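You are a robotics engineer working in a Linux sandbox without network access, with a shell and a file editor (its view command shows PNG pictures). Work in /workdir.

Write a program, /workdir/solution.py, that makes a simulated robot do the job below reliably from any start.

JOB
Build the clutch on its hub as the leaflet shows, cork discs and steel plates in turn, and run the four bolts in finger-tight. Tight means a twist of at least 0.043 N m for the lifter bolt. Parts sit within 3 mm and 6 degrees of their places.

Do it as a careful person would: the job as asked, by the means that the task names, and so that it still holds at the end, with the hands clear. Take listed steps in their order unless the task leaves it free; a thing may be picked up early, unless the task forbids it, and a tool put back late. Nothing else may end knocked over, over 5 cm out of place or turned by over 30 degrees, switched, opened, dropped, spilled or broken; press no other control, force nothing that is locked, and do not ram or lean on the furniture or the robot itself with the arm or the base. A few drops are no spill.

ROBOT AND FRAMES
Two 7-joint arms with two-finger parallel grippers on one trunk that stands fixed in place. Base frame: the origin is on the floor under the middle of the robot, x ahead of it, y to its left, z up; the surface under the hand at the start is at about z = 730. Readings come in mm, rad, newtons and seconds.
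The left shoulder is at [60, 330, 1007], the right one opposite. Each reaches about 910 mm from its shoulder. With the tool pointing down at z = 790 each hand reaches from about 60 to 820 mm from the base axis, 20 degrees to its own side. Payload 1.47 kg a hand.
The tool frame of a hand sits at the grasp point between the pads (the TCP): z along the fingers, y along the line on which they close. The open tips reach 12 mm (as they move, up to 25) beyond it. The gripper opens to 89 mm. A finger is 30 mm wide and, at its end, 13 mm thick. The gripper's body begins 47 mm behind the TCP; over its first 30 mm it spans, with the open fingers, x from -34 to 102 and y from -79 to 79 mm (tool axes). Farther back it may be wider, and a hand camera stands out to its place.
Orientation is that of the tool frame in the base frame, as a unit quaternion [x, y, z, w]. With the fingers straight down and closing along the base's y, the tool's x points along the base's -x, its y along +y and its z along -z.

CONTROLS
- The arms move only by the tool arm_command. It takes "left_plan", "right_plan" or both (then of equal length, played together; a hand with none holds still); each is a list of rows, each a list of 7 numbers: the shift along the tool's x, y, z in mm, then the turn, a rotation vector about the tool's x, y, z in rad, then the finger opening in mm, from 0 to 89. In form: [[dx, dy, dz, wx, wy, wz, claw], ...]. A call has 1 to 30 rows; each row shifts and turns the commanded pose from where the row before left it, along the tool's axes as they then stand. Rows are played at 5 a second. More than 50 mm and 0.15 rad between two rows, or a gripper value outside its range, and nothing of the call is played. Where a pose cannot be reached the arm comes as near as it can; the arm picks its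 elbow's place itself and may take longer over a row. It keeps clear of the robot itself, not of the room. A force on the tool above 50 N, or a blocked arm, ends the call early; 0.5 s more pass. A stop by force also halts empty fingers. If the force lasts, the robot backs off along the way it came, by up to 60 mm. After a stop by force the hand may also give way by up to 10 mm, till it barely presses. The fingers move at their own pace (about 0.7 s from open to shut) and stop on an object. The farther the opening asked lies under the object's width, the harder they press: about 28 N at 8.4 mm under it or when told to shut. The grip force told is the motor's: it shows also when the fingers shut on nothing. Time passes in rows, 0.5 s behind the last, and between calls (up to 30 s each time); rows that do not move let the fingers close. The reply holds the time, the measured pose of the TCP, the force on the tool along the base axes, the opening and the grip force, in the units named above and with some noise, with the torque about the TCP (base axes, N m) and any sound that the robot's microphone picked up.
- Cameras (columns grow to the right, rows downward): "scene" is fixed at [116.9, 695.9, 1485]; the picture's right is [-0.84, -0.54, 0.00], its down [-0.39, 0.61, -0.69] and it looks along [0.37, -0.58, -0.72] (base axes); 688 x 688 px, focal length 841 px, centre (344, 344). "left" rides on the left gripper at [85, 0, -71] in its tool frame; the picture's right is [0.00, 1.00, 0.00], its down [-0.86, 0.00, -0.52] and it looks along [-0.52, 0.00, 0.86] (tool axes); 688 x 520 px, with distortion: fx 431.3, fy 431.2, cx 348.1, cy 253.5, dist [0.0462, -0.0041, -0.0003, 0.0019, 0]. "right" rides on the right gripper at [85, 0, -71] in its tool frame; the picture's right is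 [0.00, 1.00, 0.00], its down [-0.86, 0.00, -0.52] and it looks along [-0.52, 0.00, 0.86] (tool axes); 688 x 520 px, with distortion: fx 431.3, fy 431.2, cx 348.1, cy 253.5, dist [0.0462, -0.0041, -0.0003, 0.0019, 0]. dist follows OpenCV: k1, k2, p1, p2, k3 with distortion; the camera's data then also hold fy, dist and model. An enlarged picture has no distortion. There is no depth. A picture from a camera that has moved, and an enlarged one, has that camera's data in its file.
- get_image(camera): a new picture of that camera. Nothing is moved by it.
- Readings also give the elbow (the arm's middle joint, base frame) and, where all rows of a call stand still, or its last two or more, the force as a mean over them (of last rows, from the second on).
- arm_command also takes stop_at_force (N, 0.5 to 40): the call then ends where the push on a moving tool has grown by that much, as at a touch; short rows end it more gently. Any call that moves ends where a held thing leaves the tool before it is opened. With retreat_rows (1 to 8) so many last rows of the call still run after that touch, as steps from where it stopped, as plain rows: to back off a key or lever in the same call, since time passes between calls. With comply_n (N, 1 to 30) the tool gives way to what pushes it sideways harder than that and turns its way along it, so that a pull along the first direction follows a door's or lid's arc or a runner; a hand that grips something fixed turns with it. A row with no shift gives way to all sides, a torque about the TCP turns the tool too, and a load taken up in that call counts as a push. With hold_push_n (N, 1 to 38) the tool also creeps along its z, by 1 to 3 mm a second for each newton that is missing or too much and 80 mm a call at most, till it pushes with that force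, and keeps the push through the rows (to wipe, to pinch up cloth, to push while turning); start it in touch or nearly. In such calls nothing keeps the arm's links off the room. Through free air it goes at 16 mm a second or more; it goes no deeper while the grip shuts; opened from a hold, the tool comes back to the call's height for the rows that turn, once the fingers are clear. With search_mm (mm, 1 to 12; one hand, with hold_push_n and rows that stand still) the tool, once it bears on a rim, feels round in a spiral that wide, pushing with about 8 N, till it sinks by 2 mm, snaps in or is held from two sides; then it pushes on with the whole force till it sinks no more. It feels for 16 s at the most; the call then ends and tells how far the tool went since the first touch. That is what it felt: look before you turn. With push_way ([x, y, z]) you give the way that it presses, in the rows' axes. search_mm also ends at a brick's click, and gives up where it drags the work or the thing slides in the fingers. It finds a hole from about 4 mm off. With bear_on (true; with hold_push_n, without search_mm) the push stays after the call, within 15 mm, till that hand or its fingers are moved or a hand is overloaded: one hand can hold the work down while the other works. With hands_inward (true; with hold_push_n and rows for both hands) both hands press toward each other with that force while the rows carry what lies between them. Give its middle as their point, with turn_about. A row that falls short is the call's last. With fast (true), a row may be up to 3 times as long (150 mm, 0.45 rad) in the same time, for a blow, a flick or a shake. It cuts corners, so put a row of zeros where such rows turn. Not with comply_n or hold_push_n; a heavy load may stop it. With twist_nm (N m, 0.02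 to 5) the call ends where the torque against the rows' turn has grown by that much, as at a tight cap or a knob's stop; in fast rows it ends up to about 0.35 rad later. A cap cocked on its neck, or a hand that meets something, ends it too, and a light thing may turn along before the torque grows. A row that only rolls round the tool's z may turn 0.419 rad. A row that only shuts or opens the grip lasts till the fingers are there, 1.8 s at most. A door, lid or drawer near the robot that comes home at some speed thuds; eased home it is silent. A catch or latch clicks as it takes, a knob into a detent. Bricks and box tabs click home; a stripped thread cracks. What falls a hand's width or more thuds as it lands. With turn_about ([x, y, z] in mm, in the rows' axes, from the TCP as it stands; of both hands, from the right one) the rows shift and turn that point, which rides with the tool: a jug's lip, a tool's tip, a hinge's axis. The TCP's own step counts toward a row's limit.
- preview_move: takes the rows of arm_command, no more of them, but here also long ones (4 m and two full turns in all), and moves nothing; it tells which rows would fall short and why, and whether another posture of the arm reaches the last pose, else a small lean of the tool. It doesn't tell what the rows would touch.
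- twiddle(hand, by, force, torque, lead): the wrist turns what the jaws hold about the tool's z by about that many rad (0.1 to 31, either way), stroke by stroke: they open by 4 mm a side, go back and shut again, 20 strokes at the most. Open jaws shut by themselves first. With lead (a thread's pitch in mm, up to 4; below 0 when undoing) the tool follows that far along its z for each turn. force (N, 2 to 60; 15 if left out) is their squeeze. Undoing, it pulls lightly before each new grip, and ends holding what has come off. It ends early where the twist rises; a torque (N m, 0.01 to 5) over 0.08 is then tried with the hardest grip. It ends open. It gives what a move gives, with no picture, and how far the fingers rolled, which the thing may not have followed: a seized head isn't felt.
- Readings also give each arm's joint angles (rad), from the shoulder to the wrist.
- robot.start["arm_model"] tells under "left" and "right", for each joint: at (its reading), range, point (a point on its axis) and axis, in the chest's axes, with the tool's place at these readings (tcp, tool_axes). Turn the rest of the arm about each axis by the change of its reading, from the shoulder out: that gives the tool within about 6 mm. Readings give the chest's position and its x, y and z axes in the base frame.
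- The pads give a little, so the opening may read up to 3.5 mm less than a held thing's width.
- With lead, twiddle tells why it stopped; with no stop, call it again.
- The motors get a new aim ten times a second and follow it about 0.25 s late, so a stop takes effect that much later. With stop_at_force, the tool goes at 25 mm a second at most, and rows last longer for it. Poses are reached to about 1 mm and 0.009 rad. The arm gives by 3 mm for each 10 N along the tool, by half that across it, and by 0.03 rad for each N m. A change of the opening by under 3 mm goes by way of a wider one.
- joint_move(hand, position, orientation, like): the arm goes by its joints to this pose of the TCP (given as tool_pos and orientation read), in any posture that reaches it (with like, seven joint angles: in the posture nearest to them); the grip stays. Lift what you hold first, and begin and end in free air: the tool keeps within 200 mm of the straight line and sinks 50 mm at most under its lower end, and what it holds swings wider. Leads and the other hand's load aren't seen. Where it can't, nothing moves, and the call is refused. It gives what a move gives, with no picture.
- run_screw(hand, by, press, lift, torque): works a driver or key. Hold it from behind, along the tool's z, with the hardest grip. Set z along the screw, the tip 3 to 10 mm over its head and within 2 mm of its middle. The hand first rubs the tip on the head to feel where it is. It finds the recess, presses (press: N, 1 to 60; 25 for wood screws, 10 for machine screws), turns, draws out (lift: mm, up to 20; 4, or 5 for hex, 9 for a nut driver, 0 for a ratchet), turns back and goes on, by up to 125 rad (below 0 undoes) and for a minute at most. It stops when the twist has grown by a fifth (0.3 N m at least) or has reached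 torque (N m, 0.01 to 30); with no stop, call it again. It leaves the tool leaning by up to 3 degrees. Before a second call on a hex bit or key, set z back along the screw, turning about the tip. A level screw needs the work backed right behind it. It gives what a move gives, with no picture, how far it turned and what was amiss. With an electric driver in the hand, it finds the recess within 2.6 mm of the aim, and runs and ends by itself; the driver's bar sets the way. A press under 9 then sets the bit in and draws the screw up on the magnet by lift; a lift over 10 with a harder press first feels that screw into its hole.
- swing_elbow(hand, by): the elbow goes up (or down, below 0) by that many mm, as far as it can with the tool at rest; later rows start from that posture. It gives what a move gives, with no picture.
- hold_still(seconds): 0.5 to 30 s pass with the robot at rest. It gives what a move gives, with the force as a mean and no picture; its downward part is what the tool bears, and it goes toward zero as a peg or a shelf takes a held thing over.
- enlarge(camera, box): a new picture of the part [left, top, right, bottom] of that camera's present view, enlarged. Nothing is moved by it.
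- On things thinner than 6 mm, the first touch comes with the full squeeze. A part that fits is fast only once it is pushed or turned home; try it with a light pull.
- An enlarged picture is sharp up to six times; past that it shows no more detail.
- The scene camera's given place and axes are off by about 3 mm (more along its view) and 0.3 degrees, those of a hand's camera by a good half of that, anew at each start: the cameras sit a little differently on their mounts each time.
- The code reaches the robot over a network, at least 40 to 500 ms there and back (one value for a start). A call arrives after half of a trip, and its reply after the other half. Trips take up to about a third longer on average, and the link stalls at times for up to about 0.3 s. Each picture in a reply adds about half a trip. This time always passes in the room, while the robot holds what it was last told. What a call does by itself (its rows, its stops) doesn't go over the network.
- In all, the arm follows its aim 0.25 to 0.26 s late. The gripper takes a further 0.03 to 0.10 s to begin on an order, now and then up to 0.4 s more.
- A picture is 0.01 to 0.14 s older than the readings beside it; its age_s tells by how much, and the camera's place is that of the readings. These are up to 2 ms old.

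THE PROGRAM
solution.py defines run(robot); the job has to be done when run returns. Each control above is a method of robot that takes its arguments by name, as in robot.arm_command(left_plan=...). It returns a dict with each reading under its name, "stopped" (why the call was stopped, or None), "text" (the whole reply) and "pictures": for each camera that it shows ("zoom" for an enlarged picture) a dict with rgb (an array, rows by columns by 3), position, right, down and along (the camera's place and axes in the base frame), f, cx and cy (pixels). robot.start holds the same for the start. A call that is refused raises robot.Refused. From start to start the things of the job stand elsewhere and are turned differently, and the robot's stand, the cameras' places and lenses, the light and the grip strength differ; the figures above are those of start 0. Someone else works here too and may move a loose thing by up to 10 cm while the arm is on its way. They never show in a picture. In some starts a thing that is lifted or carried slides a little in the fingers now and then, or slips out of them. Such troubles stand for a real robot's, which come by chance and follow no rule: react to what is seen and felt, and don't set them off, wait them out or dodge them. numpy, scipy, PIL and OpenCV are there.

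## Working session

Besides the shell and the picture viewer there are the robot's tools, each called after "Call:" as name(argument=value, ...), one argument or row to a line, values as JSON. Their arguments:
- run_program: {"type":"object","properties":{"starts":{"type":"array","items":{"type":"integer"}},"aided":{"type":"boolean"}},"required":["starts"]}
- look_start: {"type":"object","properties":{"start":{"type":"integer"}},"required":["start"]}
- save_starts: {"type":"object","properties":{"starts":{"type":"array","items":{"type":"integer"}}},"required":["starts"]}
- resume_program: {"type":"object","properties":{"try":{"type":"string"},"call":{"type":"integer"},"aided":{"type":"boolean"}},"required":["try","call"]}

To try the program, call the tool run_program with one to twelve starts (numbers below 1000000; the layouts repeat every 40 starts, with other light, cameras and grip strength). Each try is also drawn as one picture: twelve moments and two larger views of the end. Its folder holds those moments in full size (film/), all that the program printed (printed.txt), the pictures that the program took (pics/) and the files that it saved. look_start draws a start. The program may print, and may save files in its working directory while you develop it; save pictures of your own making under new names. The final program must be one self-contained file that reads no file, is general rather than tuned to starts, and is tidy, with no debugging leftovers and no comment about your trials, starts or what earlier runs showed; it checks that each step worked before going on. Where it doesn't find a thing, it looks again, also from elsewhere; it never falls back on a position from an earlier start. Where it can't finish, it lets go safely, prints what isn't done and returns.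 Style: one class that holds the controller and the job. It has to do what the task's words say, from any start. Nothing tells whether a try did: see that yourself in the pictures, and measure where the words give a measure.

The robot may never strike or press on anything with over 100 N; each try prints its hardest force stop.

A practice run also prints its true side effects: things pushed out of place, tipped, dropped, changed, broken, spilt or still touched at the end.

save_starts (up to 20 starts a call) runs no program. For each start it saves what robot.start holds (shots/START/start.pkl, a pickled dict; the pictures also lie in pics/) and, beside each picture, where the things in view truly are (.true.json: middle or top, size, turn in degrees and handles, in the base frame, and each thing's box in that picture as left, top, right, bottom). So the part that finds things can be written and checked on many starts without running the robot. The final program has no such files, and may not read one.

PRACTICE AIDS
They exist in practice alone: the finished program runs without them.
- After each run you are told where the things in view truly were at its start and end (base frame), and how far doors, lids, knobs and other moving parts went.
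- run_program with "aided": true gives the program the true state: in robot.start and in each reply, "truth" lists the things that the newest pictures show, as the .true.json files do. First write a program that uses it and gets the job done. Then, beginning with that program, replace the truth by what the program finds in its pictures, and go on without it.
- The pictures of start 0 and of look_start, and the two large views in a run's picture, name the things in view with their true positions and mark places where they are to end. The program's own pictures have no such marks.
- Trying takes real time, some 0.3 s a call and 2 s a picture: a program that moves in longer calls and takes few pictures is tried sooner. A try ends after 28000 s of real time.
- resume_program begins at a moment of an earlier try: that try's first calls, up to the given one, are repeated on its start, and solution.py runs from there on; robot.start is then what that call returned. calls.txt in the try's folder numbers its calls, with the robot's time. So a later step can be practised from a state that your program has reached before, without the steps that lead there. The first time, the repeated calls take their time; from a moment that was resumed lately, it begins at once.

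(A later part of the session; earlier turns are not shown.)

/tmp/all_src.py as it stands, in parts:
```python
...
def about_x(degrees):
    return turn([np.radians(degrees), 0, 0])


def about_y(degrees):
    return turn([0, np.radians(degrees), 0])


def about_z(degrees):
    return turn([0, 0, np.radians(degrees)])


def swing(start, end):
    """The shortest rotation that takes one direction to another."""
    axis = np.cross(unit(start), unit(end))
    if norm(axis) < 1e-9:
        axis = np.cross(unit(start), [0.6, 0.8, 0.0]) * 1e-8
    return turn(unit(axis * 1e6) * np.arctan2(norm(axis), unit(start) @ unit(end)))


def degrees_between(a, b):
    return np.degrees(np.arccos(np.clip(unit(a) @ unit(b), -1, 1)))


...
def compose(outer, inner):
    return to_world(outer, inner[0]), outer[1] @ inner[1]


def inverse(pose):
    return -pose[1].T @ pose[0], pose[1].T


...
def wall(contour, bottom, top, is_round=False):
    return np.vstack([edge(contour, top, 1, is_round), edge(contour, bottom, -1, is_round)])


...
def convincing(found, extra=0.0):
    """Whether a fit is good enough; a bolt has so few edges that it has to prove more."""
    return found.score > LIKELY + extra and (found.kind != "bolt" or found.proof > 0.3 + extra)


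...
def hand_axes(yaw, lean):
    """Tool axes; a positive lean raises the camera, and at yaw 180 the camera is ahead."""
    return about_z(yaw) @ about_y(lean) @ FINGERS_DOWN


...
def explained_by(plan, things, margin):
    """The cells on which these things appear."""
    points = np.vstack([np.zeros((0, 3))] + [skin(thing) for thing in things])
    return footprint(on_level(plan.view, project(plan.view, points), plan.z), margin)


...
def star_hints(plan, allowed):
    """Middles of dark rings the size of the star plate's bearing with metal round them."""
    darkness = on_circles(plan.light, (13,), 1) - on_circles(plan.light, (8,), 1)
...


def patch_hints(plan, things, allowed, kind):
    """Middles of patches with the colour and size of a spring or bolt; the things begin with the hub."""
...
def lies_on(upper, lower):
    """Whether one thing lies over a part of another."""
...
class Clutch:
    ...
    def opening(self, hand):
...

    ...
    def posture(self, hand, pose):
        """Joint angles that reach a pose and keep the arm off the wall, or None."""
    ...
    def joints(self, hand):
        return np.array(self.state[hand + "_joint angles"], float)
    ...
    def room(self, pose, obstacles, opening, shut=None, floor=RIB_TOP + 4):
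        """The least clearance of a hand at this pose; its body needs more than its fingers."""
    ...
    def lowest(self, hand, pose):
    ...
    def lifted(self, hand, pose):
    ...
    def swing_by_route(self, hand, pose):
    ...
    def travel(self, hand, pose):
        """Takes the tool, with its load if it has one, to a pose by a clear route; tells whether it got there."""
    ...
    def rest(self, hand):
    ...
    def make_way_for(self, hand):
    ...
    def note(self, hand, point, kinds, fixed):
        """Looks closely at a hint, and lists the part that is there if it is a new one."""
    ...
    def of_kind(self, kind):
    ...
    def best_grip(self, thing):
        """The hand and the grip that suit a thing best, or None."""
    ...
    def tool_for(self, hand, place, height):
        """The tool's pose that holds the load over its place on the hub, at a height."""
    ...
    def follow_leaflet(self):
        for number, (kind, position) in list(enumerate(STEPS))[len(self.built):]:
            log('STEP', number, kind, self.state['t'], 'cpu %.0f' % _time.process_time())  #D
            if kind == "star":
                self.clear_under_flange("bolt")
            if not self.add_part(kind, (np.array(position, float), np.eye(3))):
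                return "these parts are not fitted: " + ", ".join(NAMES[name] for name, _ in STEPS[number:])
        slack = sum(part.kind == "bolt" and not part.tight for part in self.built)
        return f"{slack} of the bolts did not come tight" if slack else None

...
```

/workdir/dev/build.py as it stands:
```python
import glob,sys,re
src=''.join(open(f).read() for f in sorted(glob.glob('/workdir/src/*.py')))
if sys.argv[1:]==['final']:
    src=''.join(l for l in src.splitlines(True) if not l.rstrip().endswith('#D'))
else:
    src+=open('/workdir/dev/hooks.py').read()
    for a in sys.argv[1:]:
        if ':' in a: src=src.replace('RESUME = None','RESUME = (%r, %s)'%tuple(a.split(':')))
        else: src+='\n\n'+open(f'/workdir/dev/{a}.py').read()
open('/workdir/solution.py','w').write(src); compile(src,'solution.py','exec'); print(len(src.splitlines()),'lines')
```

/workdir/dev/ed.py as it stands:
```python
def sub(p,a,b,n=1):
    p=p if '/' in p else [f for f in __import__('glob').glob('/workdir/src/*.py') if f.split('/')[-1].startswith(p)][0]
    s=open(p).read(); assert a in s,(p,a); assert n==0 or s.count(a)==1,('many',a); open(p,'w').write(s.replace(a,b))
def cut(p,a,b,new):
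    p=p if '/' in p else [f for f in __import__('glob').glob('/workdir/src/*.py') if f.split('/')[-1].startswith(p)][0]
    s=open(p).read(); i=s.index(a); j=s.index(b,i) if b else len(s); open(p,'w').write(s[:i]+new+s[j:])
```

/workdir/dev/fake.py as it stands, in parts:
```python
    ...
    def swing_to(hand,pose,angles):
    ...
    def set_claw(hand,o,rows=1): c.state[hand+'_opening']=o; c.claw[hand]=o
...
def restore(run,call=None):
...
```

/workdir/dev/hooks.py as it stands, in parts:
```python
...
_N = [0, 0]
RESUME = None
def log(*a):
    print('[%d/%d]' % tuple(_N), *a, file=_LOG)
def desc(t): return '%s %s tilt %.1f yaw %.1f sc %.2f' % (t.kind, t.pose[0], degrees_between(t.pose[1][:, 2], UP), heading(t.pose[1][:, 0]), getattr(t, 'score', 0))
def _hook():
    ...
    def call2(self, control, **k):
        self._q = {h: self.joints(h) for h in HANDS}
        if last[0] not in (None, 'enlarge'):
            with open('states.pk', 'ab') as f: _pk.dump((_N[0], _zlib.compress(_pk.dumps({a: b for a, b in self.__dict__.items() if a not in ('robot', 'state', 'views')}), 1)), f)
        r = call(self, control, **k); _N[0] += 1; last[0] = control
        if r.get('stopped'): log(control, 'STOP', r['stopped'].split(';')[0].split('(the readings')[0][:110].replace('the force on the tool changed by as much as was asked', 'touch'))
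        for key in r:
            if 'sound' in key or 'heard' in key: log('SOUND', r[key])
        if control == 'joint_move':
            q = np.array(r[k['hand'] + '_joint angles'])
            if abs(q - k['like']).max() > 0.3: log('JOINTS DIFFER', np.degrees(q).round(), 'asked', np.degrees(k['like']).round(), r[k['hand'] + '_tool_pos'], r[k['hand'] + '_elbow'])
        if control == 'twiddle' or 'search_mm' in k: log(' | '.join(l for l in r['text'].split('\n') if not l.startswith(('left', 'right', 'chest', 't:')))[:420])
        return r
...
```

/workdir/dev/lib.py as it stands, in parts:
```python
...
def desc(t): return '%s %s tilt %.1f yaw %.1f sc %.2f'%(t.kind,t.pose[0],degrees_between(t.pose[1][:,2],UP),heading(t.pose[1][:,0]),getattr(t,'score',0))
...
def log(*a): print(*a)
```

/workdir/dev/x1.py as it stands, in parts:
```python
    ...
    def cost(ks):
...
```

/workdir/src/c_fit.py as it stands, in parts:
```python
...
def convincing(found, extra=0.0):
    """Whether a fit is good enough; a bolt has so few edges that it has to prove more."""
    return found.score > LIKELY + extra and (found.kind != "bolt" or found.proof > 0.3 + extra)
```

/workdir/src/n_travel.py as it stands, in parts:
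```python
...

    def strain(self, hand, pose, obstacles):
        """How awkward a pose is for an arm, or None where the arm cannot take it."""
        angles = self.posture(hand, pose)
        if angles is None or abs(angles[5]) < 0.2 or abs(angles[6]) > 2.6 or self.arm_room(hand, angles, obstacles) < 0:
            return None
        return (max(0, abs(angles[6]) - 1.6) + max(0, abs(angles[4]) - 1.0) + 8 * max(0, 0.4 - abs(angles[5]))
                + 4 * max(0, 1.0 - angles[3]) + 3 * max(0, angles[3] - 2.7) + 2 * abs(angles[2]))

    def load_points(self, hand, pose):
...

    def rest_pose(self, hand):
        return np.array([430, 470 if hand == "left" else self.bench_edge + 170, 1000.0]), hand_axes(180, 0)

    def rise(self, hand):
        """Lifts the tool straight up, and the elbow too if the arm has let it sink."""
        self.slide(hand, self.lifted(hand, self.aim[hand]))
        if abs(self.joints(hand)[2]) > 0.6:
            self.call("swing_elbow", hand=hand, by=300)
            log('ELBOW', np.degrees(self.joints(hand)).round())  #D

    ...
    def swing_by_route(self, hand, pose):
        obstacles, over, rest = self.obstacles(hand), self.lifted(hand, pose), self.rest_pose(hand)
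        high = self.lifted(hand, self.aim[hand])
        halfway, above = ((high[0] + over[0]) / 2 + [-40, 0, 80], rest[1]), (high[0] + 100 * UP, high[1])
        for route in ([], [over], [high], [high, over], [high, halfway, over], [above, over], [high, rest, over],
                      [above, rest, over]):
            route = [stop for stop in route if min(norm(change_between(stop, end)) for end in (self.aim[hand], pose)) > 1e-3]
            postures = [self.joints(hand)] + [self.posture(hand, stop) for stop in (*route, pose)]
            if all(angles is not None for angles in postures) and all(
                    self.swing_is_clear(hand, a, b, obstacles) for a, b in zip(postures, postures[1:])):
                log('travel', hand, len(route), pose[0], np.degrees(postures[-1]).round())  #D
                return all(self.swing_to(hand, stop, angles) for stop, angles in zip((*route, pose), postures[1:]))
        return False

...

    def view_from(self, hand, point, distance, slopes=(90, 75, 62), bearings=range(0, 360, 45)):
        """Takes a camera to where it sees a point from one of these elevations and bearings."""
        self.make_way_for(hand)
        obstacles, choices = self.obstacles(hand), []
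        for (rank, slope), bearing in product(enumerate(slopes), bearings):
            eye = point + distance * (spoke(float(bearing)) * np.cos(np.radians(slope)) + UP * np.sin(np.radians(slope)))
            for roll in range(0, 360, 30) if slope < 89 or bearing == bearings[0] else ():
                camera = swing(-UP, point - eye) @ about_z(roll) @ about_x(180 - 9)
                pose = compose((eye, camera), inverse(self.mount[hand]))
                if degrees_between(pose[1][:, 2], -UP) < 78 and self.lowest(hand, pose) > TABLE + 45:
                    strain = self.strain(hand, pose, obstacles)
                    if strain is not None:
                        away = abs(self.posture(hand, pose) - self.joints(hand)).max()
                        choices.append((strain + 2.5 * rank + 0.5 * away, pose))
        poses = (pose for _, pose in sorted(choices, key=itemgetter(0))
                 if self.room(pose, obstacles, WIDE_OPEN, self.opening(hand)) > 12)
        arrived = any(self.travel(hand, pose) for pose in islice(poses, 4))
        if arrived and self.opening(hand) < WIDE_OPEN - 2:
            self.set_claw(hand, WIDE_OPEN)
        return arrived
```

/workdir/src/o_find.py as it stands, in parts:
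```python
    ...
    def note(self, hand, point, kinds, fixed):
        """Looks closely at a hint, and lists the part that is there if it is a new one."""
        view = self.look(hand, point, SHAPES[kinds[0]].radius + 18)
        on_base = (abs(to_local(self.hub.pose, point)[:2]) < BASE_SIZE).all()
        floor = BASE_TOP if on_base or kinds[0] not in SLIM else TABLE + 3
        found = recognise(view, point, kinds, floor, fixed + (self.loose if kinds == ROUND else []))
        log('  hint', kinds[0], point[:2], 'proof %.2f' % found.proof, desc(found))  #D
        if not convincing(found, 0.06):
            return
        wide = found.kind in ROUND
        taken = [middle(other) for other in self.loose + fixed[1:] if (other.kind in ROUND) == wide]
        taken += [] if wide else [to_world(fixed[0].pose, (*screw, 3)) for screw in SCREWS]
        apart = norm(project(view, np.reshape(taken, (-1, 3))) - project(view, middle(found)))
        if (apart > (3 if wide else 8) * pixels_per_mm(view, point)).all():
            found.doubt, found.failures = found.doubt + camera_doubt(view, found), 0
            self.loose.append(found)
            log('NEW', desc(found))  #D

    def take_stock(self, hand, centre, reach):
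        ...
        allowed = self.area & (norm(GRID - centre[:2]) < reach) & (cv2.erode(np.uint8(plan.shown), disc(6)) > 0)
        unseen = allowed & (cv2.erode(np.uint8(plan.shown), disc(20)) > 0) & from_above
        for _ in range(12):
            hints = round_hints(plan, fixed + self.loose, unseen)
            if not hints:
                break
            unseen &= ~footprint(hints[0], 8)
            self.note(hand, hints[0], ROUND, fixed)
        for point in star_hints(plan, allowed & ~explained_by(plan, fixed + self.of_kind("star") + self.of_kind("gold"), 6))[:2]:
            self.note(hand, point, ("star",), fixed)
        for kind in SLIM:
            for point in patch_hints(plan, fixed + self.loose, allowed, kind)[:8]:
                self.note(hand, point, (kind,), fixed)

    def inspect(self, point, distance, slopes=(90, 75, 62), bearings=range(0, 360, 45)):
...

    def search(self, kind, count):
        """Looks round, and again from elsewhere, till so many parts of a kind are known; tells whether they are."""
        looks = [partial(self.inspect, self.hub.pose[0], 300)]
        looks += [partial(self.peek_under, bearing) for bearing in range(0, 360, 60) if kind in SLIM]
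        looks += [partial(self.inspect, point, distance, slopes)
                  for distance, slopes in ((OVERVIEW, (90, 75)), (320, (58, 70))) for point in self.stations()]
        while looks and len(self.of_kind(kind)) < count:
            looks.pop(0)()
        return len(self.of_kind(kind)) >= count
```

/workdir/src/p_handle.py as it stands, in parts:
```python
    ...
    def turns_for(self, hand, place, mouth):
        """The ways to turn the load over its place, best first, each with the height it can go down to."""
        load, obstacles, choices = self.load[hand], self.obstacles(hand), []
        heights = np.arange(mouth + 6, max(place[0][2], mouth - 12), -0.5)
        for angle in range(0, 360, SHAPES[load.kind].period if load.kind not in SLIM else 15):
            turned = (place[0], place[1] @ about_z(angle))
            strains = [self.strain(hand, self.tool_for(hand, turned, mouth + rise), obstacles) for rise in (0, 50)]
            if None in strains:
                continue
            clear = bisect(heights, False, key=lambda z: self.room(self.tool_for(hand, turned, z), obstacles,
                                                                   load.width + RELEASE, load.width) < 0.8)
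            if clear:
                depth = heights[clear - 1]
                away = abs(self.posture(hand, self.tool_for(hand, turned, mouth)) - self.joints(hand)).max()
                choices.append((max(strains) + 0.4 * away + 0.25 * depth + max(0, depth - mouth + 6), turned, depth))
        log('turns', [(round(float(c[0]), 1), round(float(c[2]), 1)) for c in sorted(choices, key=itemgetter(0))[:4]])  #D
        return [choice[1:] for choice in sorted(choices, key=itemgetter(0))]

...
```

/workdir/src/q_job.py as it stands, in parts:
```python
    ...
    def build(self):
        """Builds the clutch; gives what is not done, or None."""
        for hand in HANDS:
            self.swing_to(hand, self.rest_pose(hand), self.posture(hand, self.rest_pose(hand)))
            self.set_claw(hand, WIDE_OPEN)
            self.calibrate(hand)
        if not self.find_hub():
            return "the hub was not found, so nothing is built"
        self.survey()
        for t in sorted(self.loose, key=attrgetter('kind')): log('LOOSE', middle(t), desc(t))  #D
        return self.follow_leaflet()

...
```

```bash
cd /workdir/dev; python3 - <<'EOF'
from ed import *
cut('n_travel','    def rest_pose','    def rise','''    def ready_pose(self, hand):
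        return np.array([430, 470 if hand == "left" else self.bench_edge + 170, 1000.0]), hand_axes(180, 0)

    def rest_pose(self, hand):
        """A pose so high that the other arm can work under it."""
        return self.ready_pose(hand)[0] + [120, 0, 250], hand_axes(180, 45)

''')
sub('n_travel',"obstacles, over, rest = self.obstacles(hand), self.lifted(hand, pose), self.rest_pose(hand)","obstacles, over, ready = self.obstacles(hand), self.lifted(hand, pose), self.ready_pose(hand)")
sub('n_travel',"[-40, 0, 80], rest[1])","[-40, 0, 80], ready[1])")
sub('n_travel',"""[high, rest, over],
                      [above, rest, over]):""","""[high, ready, over],
                      [above, ready, over]):""")
sub('q_job',"self.swing_to(hand, self.rest_pose(hand), self.posture(hand, self.rest_pose(hand)))","self.swing_to(hand, self.ready_pose(hand), self.posture(hand, self.ready_pose(hand)))")
cut('n_travel','    def view_from',None,'''    def viewpoints(self, hand, point, distance, slope, bearings, obstacles):
        """Poses from which a camera sees a point at one elevation, each with its cost."""
        for bearing, roll in product(bearings[:1] if slope == 90 else bearings, range(0, 360, 30)):
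            eye = point + distance * (about_z(bearing) @ about_y(-slope))[:, 0]
            camera = swing(-UP, point - eye) @ about_z(roll) @ about_x(180 - 9)
            pose = compose((eye, camera), inverse(self.mount[hand]))
            if degrees_between(pose[1][:, 2], -UP) < 78 and self.lowest(hand, pose) > TABLE + 45:
                strain = self.strain(hand, pose, obstacles, 0.5)
                if strain is not None and self.room(pose, obstacles, WIDE_OPEN, self.opening(hand)) > 12:
                    yield strain, pose

    def view_from(self, hand, point, distance, slopes=(90, 75, 62), bearings=range(0, 360, 45)):
        """Takes a camera to where it sees a point from one of these elevations and bearings."""
        self.make_way_for(hand)
        obstacles, choices, tries = self.obstacles(hand), [], 4
        for slope in slopes:
            choices = [(cost - 2.5, pose) for cost, pose in choices]
            choices += self.viewpoints(hand, point, distance, slope, bearings, obstacles)
            choices.sort(key=itemgetter(0))
            while tries and choices and (choices[0][0] < 3 or slope == slopes[-1]):
                if self.travel(hand, choices.pop(0)[1]):
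                    if self.opening(hand) < WIDE_OPEN - 2:
                        self.set_claw(hand, WIDE_OPEN)
                    return True
                tries -= 1
        return False
''')
sub('n_travel','''    def strain(self, hand, pose, obstacles):
        """How awkward a pose is for an arm, or None where the arm cannot take it."""''','''    def strain(self, hand, pose, obstacles, per_radian=0.0):
        """How awkward a pose is for an arm, with a cost for the way there; None where the arm cannot take it."""''')
sub('n_travel','''+ 2 * abs(angles[2]))''','''+ 2 * abs(angles[2])
                + per_radian * abs(angles - self.joints(hand)).max())''')
sub('p_handle','''strains = [self.strain(hand, self.tool_for(hand, turned, mouth + rise), obstacles) for rise in (0, 50)]''','''strains = [self.strain(hand, self.tool_for(hand, turned, mouth + rise), obstacles, 0.4) for rise in (0, 50)]''')
sub('p_handle','''                away = abs(self.posture(hand, self.tool_for(hand, turned, mouth)) - self.joints(hand)).max()
                choices.append((max(strains) + 0.4 * away + 0.25''','''                choices.append((max(strains) + 0.25''')
# star proof, and skipping hints for kinds that are all known
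sub('c_fit','''    """Whether a fit is good enough; a bolt has so few edges that it has to prove more."""
    return found.score > LIKELY + extra and (found.kind != "bolt" or found.proof > 0.3 + extra)''','''    """Whether a fit is good enough; a bolt has so few edges that it has to prove more."""
    return found.score > LIKELY + extra and (found.kind != "bolt" or found.proof > 0.3 + extra)''')
sub('o_find','if not convincing(found, 0.06):','if not convincing(found, 0.17 if found.kind == "star" else 0.06):')
sub('o_find','''        for point in star_hints(plan, allowed & ~explained_by(plan, fixed + self.of_kind("star") + self.of_kind("gold"), 6))[:2]:
            self.note(hand, point, ("star",), fixed)
        for kind in SLIM:
            for point in patch_hints(plan, fixed + self.loose, allowed, kind)[:8]:
                self.note(hand, point, (kind,), fixed)
''','''        if self.lacks("star"):
            for point in star_hints(plan, allowed & ~explained_by(plan, fixed + self.of_kind("gold"), 6))[:2]:
                self.note(hand, point, ("star",), fixed)
        for kind in filter(self.lacks, SLIM):
            for point in patch_hints(plan, fixed + self.loose, allowed, kind)[:8]:
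                self.note(hand, point, (kind,), fixed)
''')
sub('o_find','''    def search(self''','''    def lacks(self, kind):
        """Whether fewer parts of a kind are known than are still to be fitted."""
        return len(self.of_kind(kind)) < sum(name == kind for name, _ in STEPS[len(self.built):])

    def search(self''')
EOF
python3 - <<'EOF'
from fake import *
for run,call in (('058_start62',135),('058_start50',145),('058_start47',128),('058_start64',110),('058_start45',135)):
    c=restore(run,call); print(run, c.hub.pose[0])
    for h in HANDS: c.swing_to(h,c.rest_pose(h),c.posture(h,c.rest_pose(h)))
    print(c.rest_pose('left')[1][:,2])
    for t in c.loose:
        if t.kind in ('steel','star') or t.kind=='cork' and any(lies_on(o,t) or lies_on(t,o) for o in c.loose):
            print('  ',desc(t),'under',[o.kind for o in c.loose if lies_on(o,t)]); t0=time.time(); ch=c.best_grip(t); 
            if ch:
                h,g=ch; pose=compose(t.pose,g.local); c.set_claw(h,g.opening); print('      ',c.swing_by_route(h,(pose[0]+HOVER*g.way,pose[1])),c.swing_by_route(h,c.rest_pose(h)),'%.1f s'%(time.time()-t0))
EOF
```

```text
058_start62 [380.02 -74.46 738.  ]
[ 0.71 -0.   -0.71]
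   steel [ 413.82 -269.72  745.21] tilt 0.5 yaw -2.4 sc 0.75 under []
grip right steel cost 7.0 room 1.0 at [ 434.26 -308.91  746.36] below 0.5 width 13.8 clash -15.6 z [ 0.01  0.   -1.  ]
travel right 0 [ 433.93 -308.92  786.2 ] [  3.   3.  -0. 149.  -0.  28. -24.]
travel right 0 [ 550. -368. 1250.] [ -6. -26.  -0. 115.   6.  45.  -8.]
       True True 0.8 s
   steel [ 419.58 -293.85  743.31] tilt 0.9 yaw -12.6 sc 0.78 under ['steel']
   star [588.31  26.44 734.56] tilt 0.2 yaw 34.1 sc 0.74 under []
grip left star cost 0.0 room 25.0 at [588.32  26.43 737.06] below 2.0 width 46.4 clash -6.2 z [-0.  0. -1.]
travel left 0 [588.33  26.3  773.65] [30. 40.  0. 92. -0. 47. 64.]
travel left 0 [ 550.  470. 1250.] [-21. -21.  -0. 111.  20.  49. -29.]
       True True 0.3 s
058_start50 [380.26 -74.79 738.  ]
[ 0.71 -0.   -0.71]
   steel [ 343.38 -241.36  738.36] tilt 5.7 yaw 8.8 sc 0.68 under ['steel', 'steel', 'star']
grip right steel cost 1.7 room 12.2 at [ 384.28 -257.35  743.49] below 4.0 width 13.8 clash -7.2 z [ 0.1 -0.  -1. ]
travel right 1 [ 380.69 -257.2   779.64] [ 13.  -5.   0. 163.  -5.  17. -51.]
travel right 1 [ 550. -368. 1250.] [ -6. -26.  -0. 116.   6.  45.  -8.]
       True True 0.7 s
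   steel [ 331.2  -183.15  740.78] tilt 6.4 yaw 13.4 sc 0.69 under ['steel']
grip right steel cost 5.5 room 0.6 at [ 373.82 -172.97  746.66] below 4.0 width 13.8 clash -10.4 z [ 0.11  0.03 -0.99]
travel right 1 [ 369.98 -174.19  782.77] [ 27.  -3.   0. 160.  -3.  17. -74.]
travel right 1 [ 550. -368. 1250.] [ -6. -26.  -0. 116.   6.  45.  -8.]
       True True 1.1 s
   steel [ 303.31 -203.42  740.78] tilt 10.4 yaw -15.5 sc 0.67 under ['star']
grip left steel cost 3.1 room 3.1 at [ 345.17 -192.19  749.52] below 4.0 width 13.8 clash -11.5 z [ 0.18  0.01 -0.98]
travel left 1 [ 338.65 -192.45  785.26] [ 65.  34.   0. 103. -15.  40.   0.]
travel left 1 [ 550.  470. 1250.] [-21. -21.  -0. 111.  20.  49. -29.]
       True True 0.9 s
   star [ 284.77 -270.05  736.65] tilt 14.4 yaw -16.9 sc 0.71 under []
grip left star cost 3.5 room 3.1 at [ 284.29 -270.44  739.07] below 2.0 width 46.4 clash -0.1 z [ 0.19  0.16 -0.97]
travel left 1 [ 277.22 -276.12  774.52] [ 75.  52.  -0.  72. -15.  63. -24.]
travel left 1 [ 550.  470. 1250.] [-21. -21.  -0. 111.  20.  49. -29.]
       True True 0.5 s
058_start47 [479.64 -74.79 738.  ]
[ 0.71 -0.   -0.71]
   steel [ 403.78 -199.72  736.67] tilt 8.2 yaw -14.2 sc 0.72 under ['cork']
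grip right steel cost 0.0 room 5.7 at [ 392.75 -241.95  743.67] below 4.0 width 13.8 clash -6.4 z [ 0.01 -0.14 -0.99]
travel right 0 [ 392.42 -236.77  779.63] [ 18.   1.   0. 152. -16.  30.  47.]
travel right 0 [ 550. -368. 1250.] [ -6. -25.  -0. 116.   6.  45.  -8.]
       True True 0.4 s
   steel [ 507.76 -163.87  742.58] tilt 0.9 yaw -13.8 sc 0.79 under []
grip right steel cost 7.0 room 1.4 at [ 550.18 -151.5   743.98] below 0.5 width 13.8 clash -13.1 z [ 0.01 -0.01 -1.  ]
travel right 0 [ 549.7  -151.14  783.81] [ 20.  25.  -0. 117.  -1.  38. -85.]
travel right 0 [ 550. -368. 1250.] [ -6. -25.  -0. 116.   6.  45.  -8.]
       True True 1.4 s
   cork [ 492.47 -188.02  739.76] tilt 2.9 yaw 12.4 sc 0.75 under ['steel']
grip right cork cost 7.0 room 0.6 at [ 478.23 -232.83  743.56] below 1.0 width 19.7 clash -11.4 z [-0.   -0.05 -1.  ]
travel right 0 [ 478.29 -230.84  782.9 ] [ 14.  12.  -0. 136.  -5.  32.  36.]
travel right 0 [ 550. -368. 1250.] [ -6. -25.  -0. 116.   6.  45.  -8.]
       True True 1.3 s
   steel [ 627.91 -374.96  742.11] tilt 7.8 yaw -5.5 sc 0.68 under []
grip right steel cost 0.0 room 19.1 at [ 609.63 -334.95  737.64] below 4.0 width 13.8 clash -0.4 z [ 0.   -0.14 -0.99]
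travel right 0 [ 609.61 -330.04  773.64] [  2.  31.   0. 109. -12.  41. -13.]
travel right 0 [ 550. -368. 1250.] [ -6. -25.  -0. 116.   6.  45.  -8.]
       True True 0.3 s
   star [ 575.23 -469.46  738.87] tilt 12.3 yaw 10.8 sc 0.66 under []
grip right star cost 4.9 room 10.7 at [ 575.23 -470.    741.32] below 3.5 width 46.4 clash -9.0 z [ 0.05 -0.04 -1.  ]
travel right 0 [ 575.91 -481.33  778.17] [  -4.   27.  -12.  116.    7.   34. -121.]
travel right 0 [ 550. -368. 1250.] [ -6. -25.  -0. 116.   6.  45.  -8.]
       True True 0.3 s
   steel [452.26 363.92 736.03] tilt 7.6 yaw -4.3 sc 0.56 under []
grip left steel cost 0.0 room 23.7 at [427.27 327.88 741.62] below 4.0 width 13.8 clash -4.3 z [ 0.01 -0.13 -0.99]
travel left 0 [426.93 332.69 777.64] [ -3.   4.  -0. 150.  17.  27. -52.]
travel left 0 [ 550.  470. 1250.] [-21. -21.  -0. 111.  20.  49. -29.]
       True True 0.4 s
058_start64 [429.67 -24.52 738.  ]
[ 0.71 -0.   -0.71]
   steel [ 414.22 -176.32  738.43] tilt 11.0 yaw 6.8 sc 0.80 under []
grip right steel cost 7.0 room -0.2 at [ 454.86 -193.14  742.94] below 0.5 width 13.8 clash -8.2 z [ 0.01 -0.19 -0.98]
travel right 0 [ 454.64 -185.53  782.05] [ 24.  13.  -0. 135. -17.  38. -29.]
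travel right 0 [ 550. -320. 1250.] [  2. -26.   0. 116.  -2.  45.   2.]
       True True 1.0 s
   steel [ 418.92 -186.96  738.87] tilt 11.3 yaw 3.3 sc 0.60 under ['steel']
   star [688.14 -20.1  742.41] tilt 16.0 yaw -45.7 sc 0.75 under []
grip right star cost 6.1 room 38.2 at [688.82 -20.01 744.81] below 2.5 width 59.6 clash -13.0 z [ 0.49 -0.02 -0.87]
travel right 0 [695.83 -18.57 783.23] [ 28.  46.  -0.  89. -38.  24.  59.]
travel right 0 [ 550. -320. 1250.] [  2. -26.   0. 116.  -2.  45.   2.]
       True True 0.3 s
   steel [ 352.24 -382.3   741.09] tilt 9.7 yaw 9.9 sc 0.79 under []
grip right steel cost 1.8 room 29.0 at [ 385.34 -354.2   749.44] below 4.0 width 13.8 clash -11.9 z [ 0.14  0.09 -0.99]
travel right 1 [ 380.25 -357.55  785.26] [ -5.  -8.  -0. 165.  21.  17.  25.]
travel right 1 [ 550. -320. 1250.] [  2. -26.   0. 116.  -2.  45.   2.]
       True True 0.5 s
058_start45 [430.17 -74.71 738.  ]
[ 0.71 -0.   -0.71]
   steel [ 328.39 -240.    735.84] tilt 9.6 yaw -15.4 sc 0.72 under []
grip left steel cost 2.0 room 22.6 at [ 359.13 -208.85  742.1 ] below 4.0 width 13.8 clash -4.0 z [ 0.17  0.   -0.99]
travel left 1 [ 353.04 -208.88  777.92] [ 64.  38.   0.  97. -13.  42.  28.]
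travel left 1 [ 550.  470. 1250.] [-21. -21.  -0. 111.  20.  49. -29.]
       True True 0.9 s
   steel [ 614.18 -454.15  736.53] tilt 8.5 yaw 6.3 sc 0.75 under []
grip right steel cost 0.0 room 23.5 at [ 609.44 -410.2   737.32] below 4.0 width 13.8 clash -1.0 z [-0.15 -0.02 -0.99]
travel right 0 [ 614.74 -409.45  773.26] [ -7.  37.   0.  96.  -3.  55. -12.]
travel right 0 [ 550. -370. 1250.] [ -6. -25.  -0. 115.   6.  45.  -9.]
       True True 0.2 s
   star [ 500.32 -280.85  738.64] tilt 0.4 yaw -34.4 sc 0.47 under ['gold']
   star [374.87  68.33 733.17] tilt 8.2 yaw -30.3 sc 0.80 under []
grip left star cost 0.0 room 28.6 at [374.84  67.98 735.64] below 2.0 width 46.4 clash -0.7 z [ 0.01  0.14 -0.99]
travel left 1 [374.44  62.78 771.86] [ 43.  13.  -0. 136. -11.  36. -69.]
travel left 1 [ 550.  470. 1250.] [-21. -21.  -0. 111.  20.  49. -29.]
       True True 0.5 s
```

```bash
cd /workdir/dev; python3 - <<'EOF'
from ed import *
sub('/workdir/dev/hooks.py',"""        r = call(self, control, **k); _N[0] += 1; last[0] = control
""","""        if (self.state['t'] > LIMIT or wall() > WALL) and not _OVER:
            _OVER.append(1); log('TIME LIMIT'); raise self.robot.Refused('time limit of the trial')
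        t0 = wall(); r = call(self, control, **k); _N[0] += 1; last[0] = control; _WAIT[control] = round(_WAIT.get(control, 0) + wall() - t0)
""")
sub('/workdir/dev/hooks.py',"RESUME = None\n","RESUME = None\nLIMIT, WALL, _OVER, _WAIT, _T0 = 3600, 6600, [], {}, _os.times()[4]\ndef wall(): return _os.times()[4] - _T0\n")
sub('/workdir/dev/hooks.py',"round(_WAIT.get(control, 0) + wall() - t0)","round(_WAIT.get(control, 0) + wall() - t0, 1)")
sub('q_job',"'cpu %.0f' % _time.process_time())","'cpu %.0f wall %.0f' % (_time.process_time(), wall()), _WAIT)")
open('/workdir/dev/lib.py','a').write('def wall(): return 0\n')
EOF
cd ..; python3 dev/build.py; cp -r src src_bak_1750
```

```text
2032 lines
```

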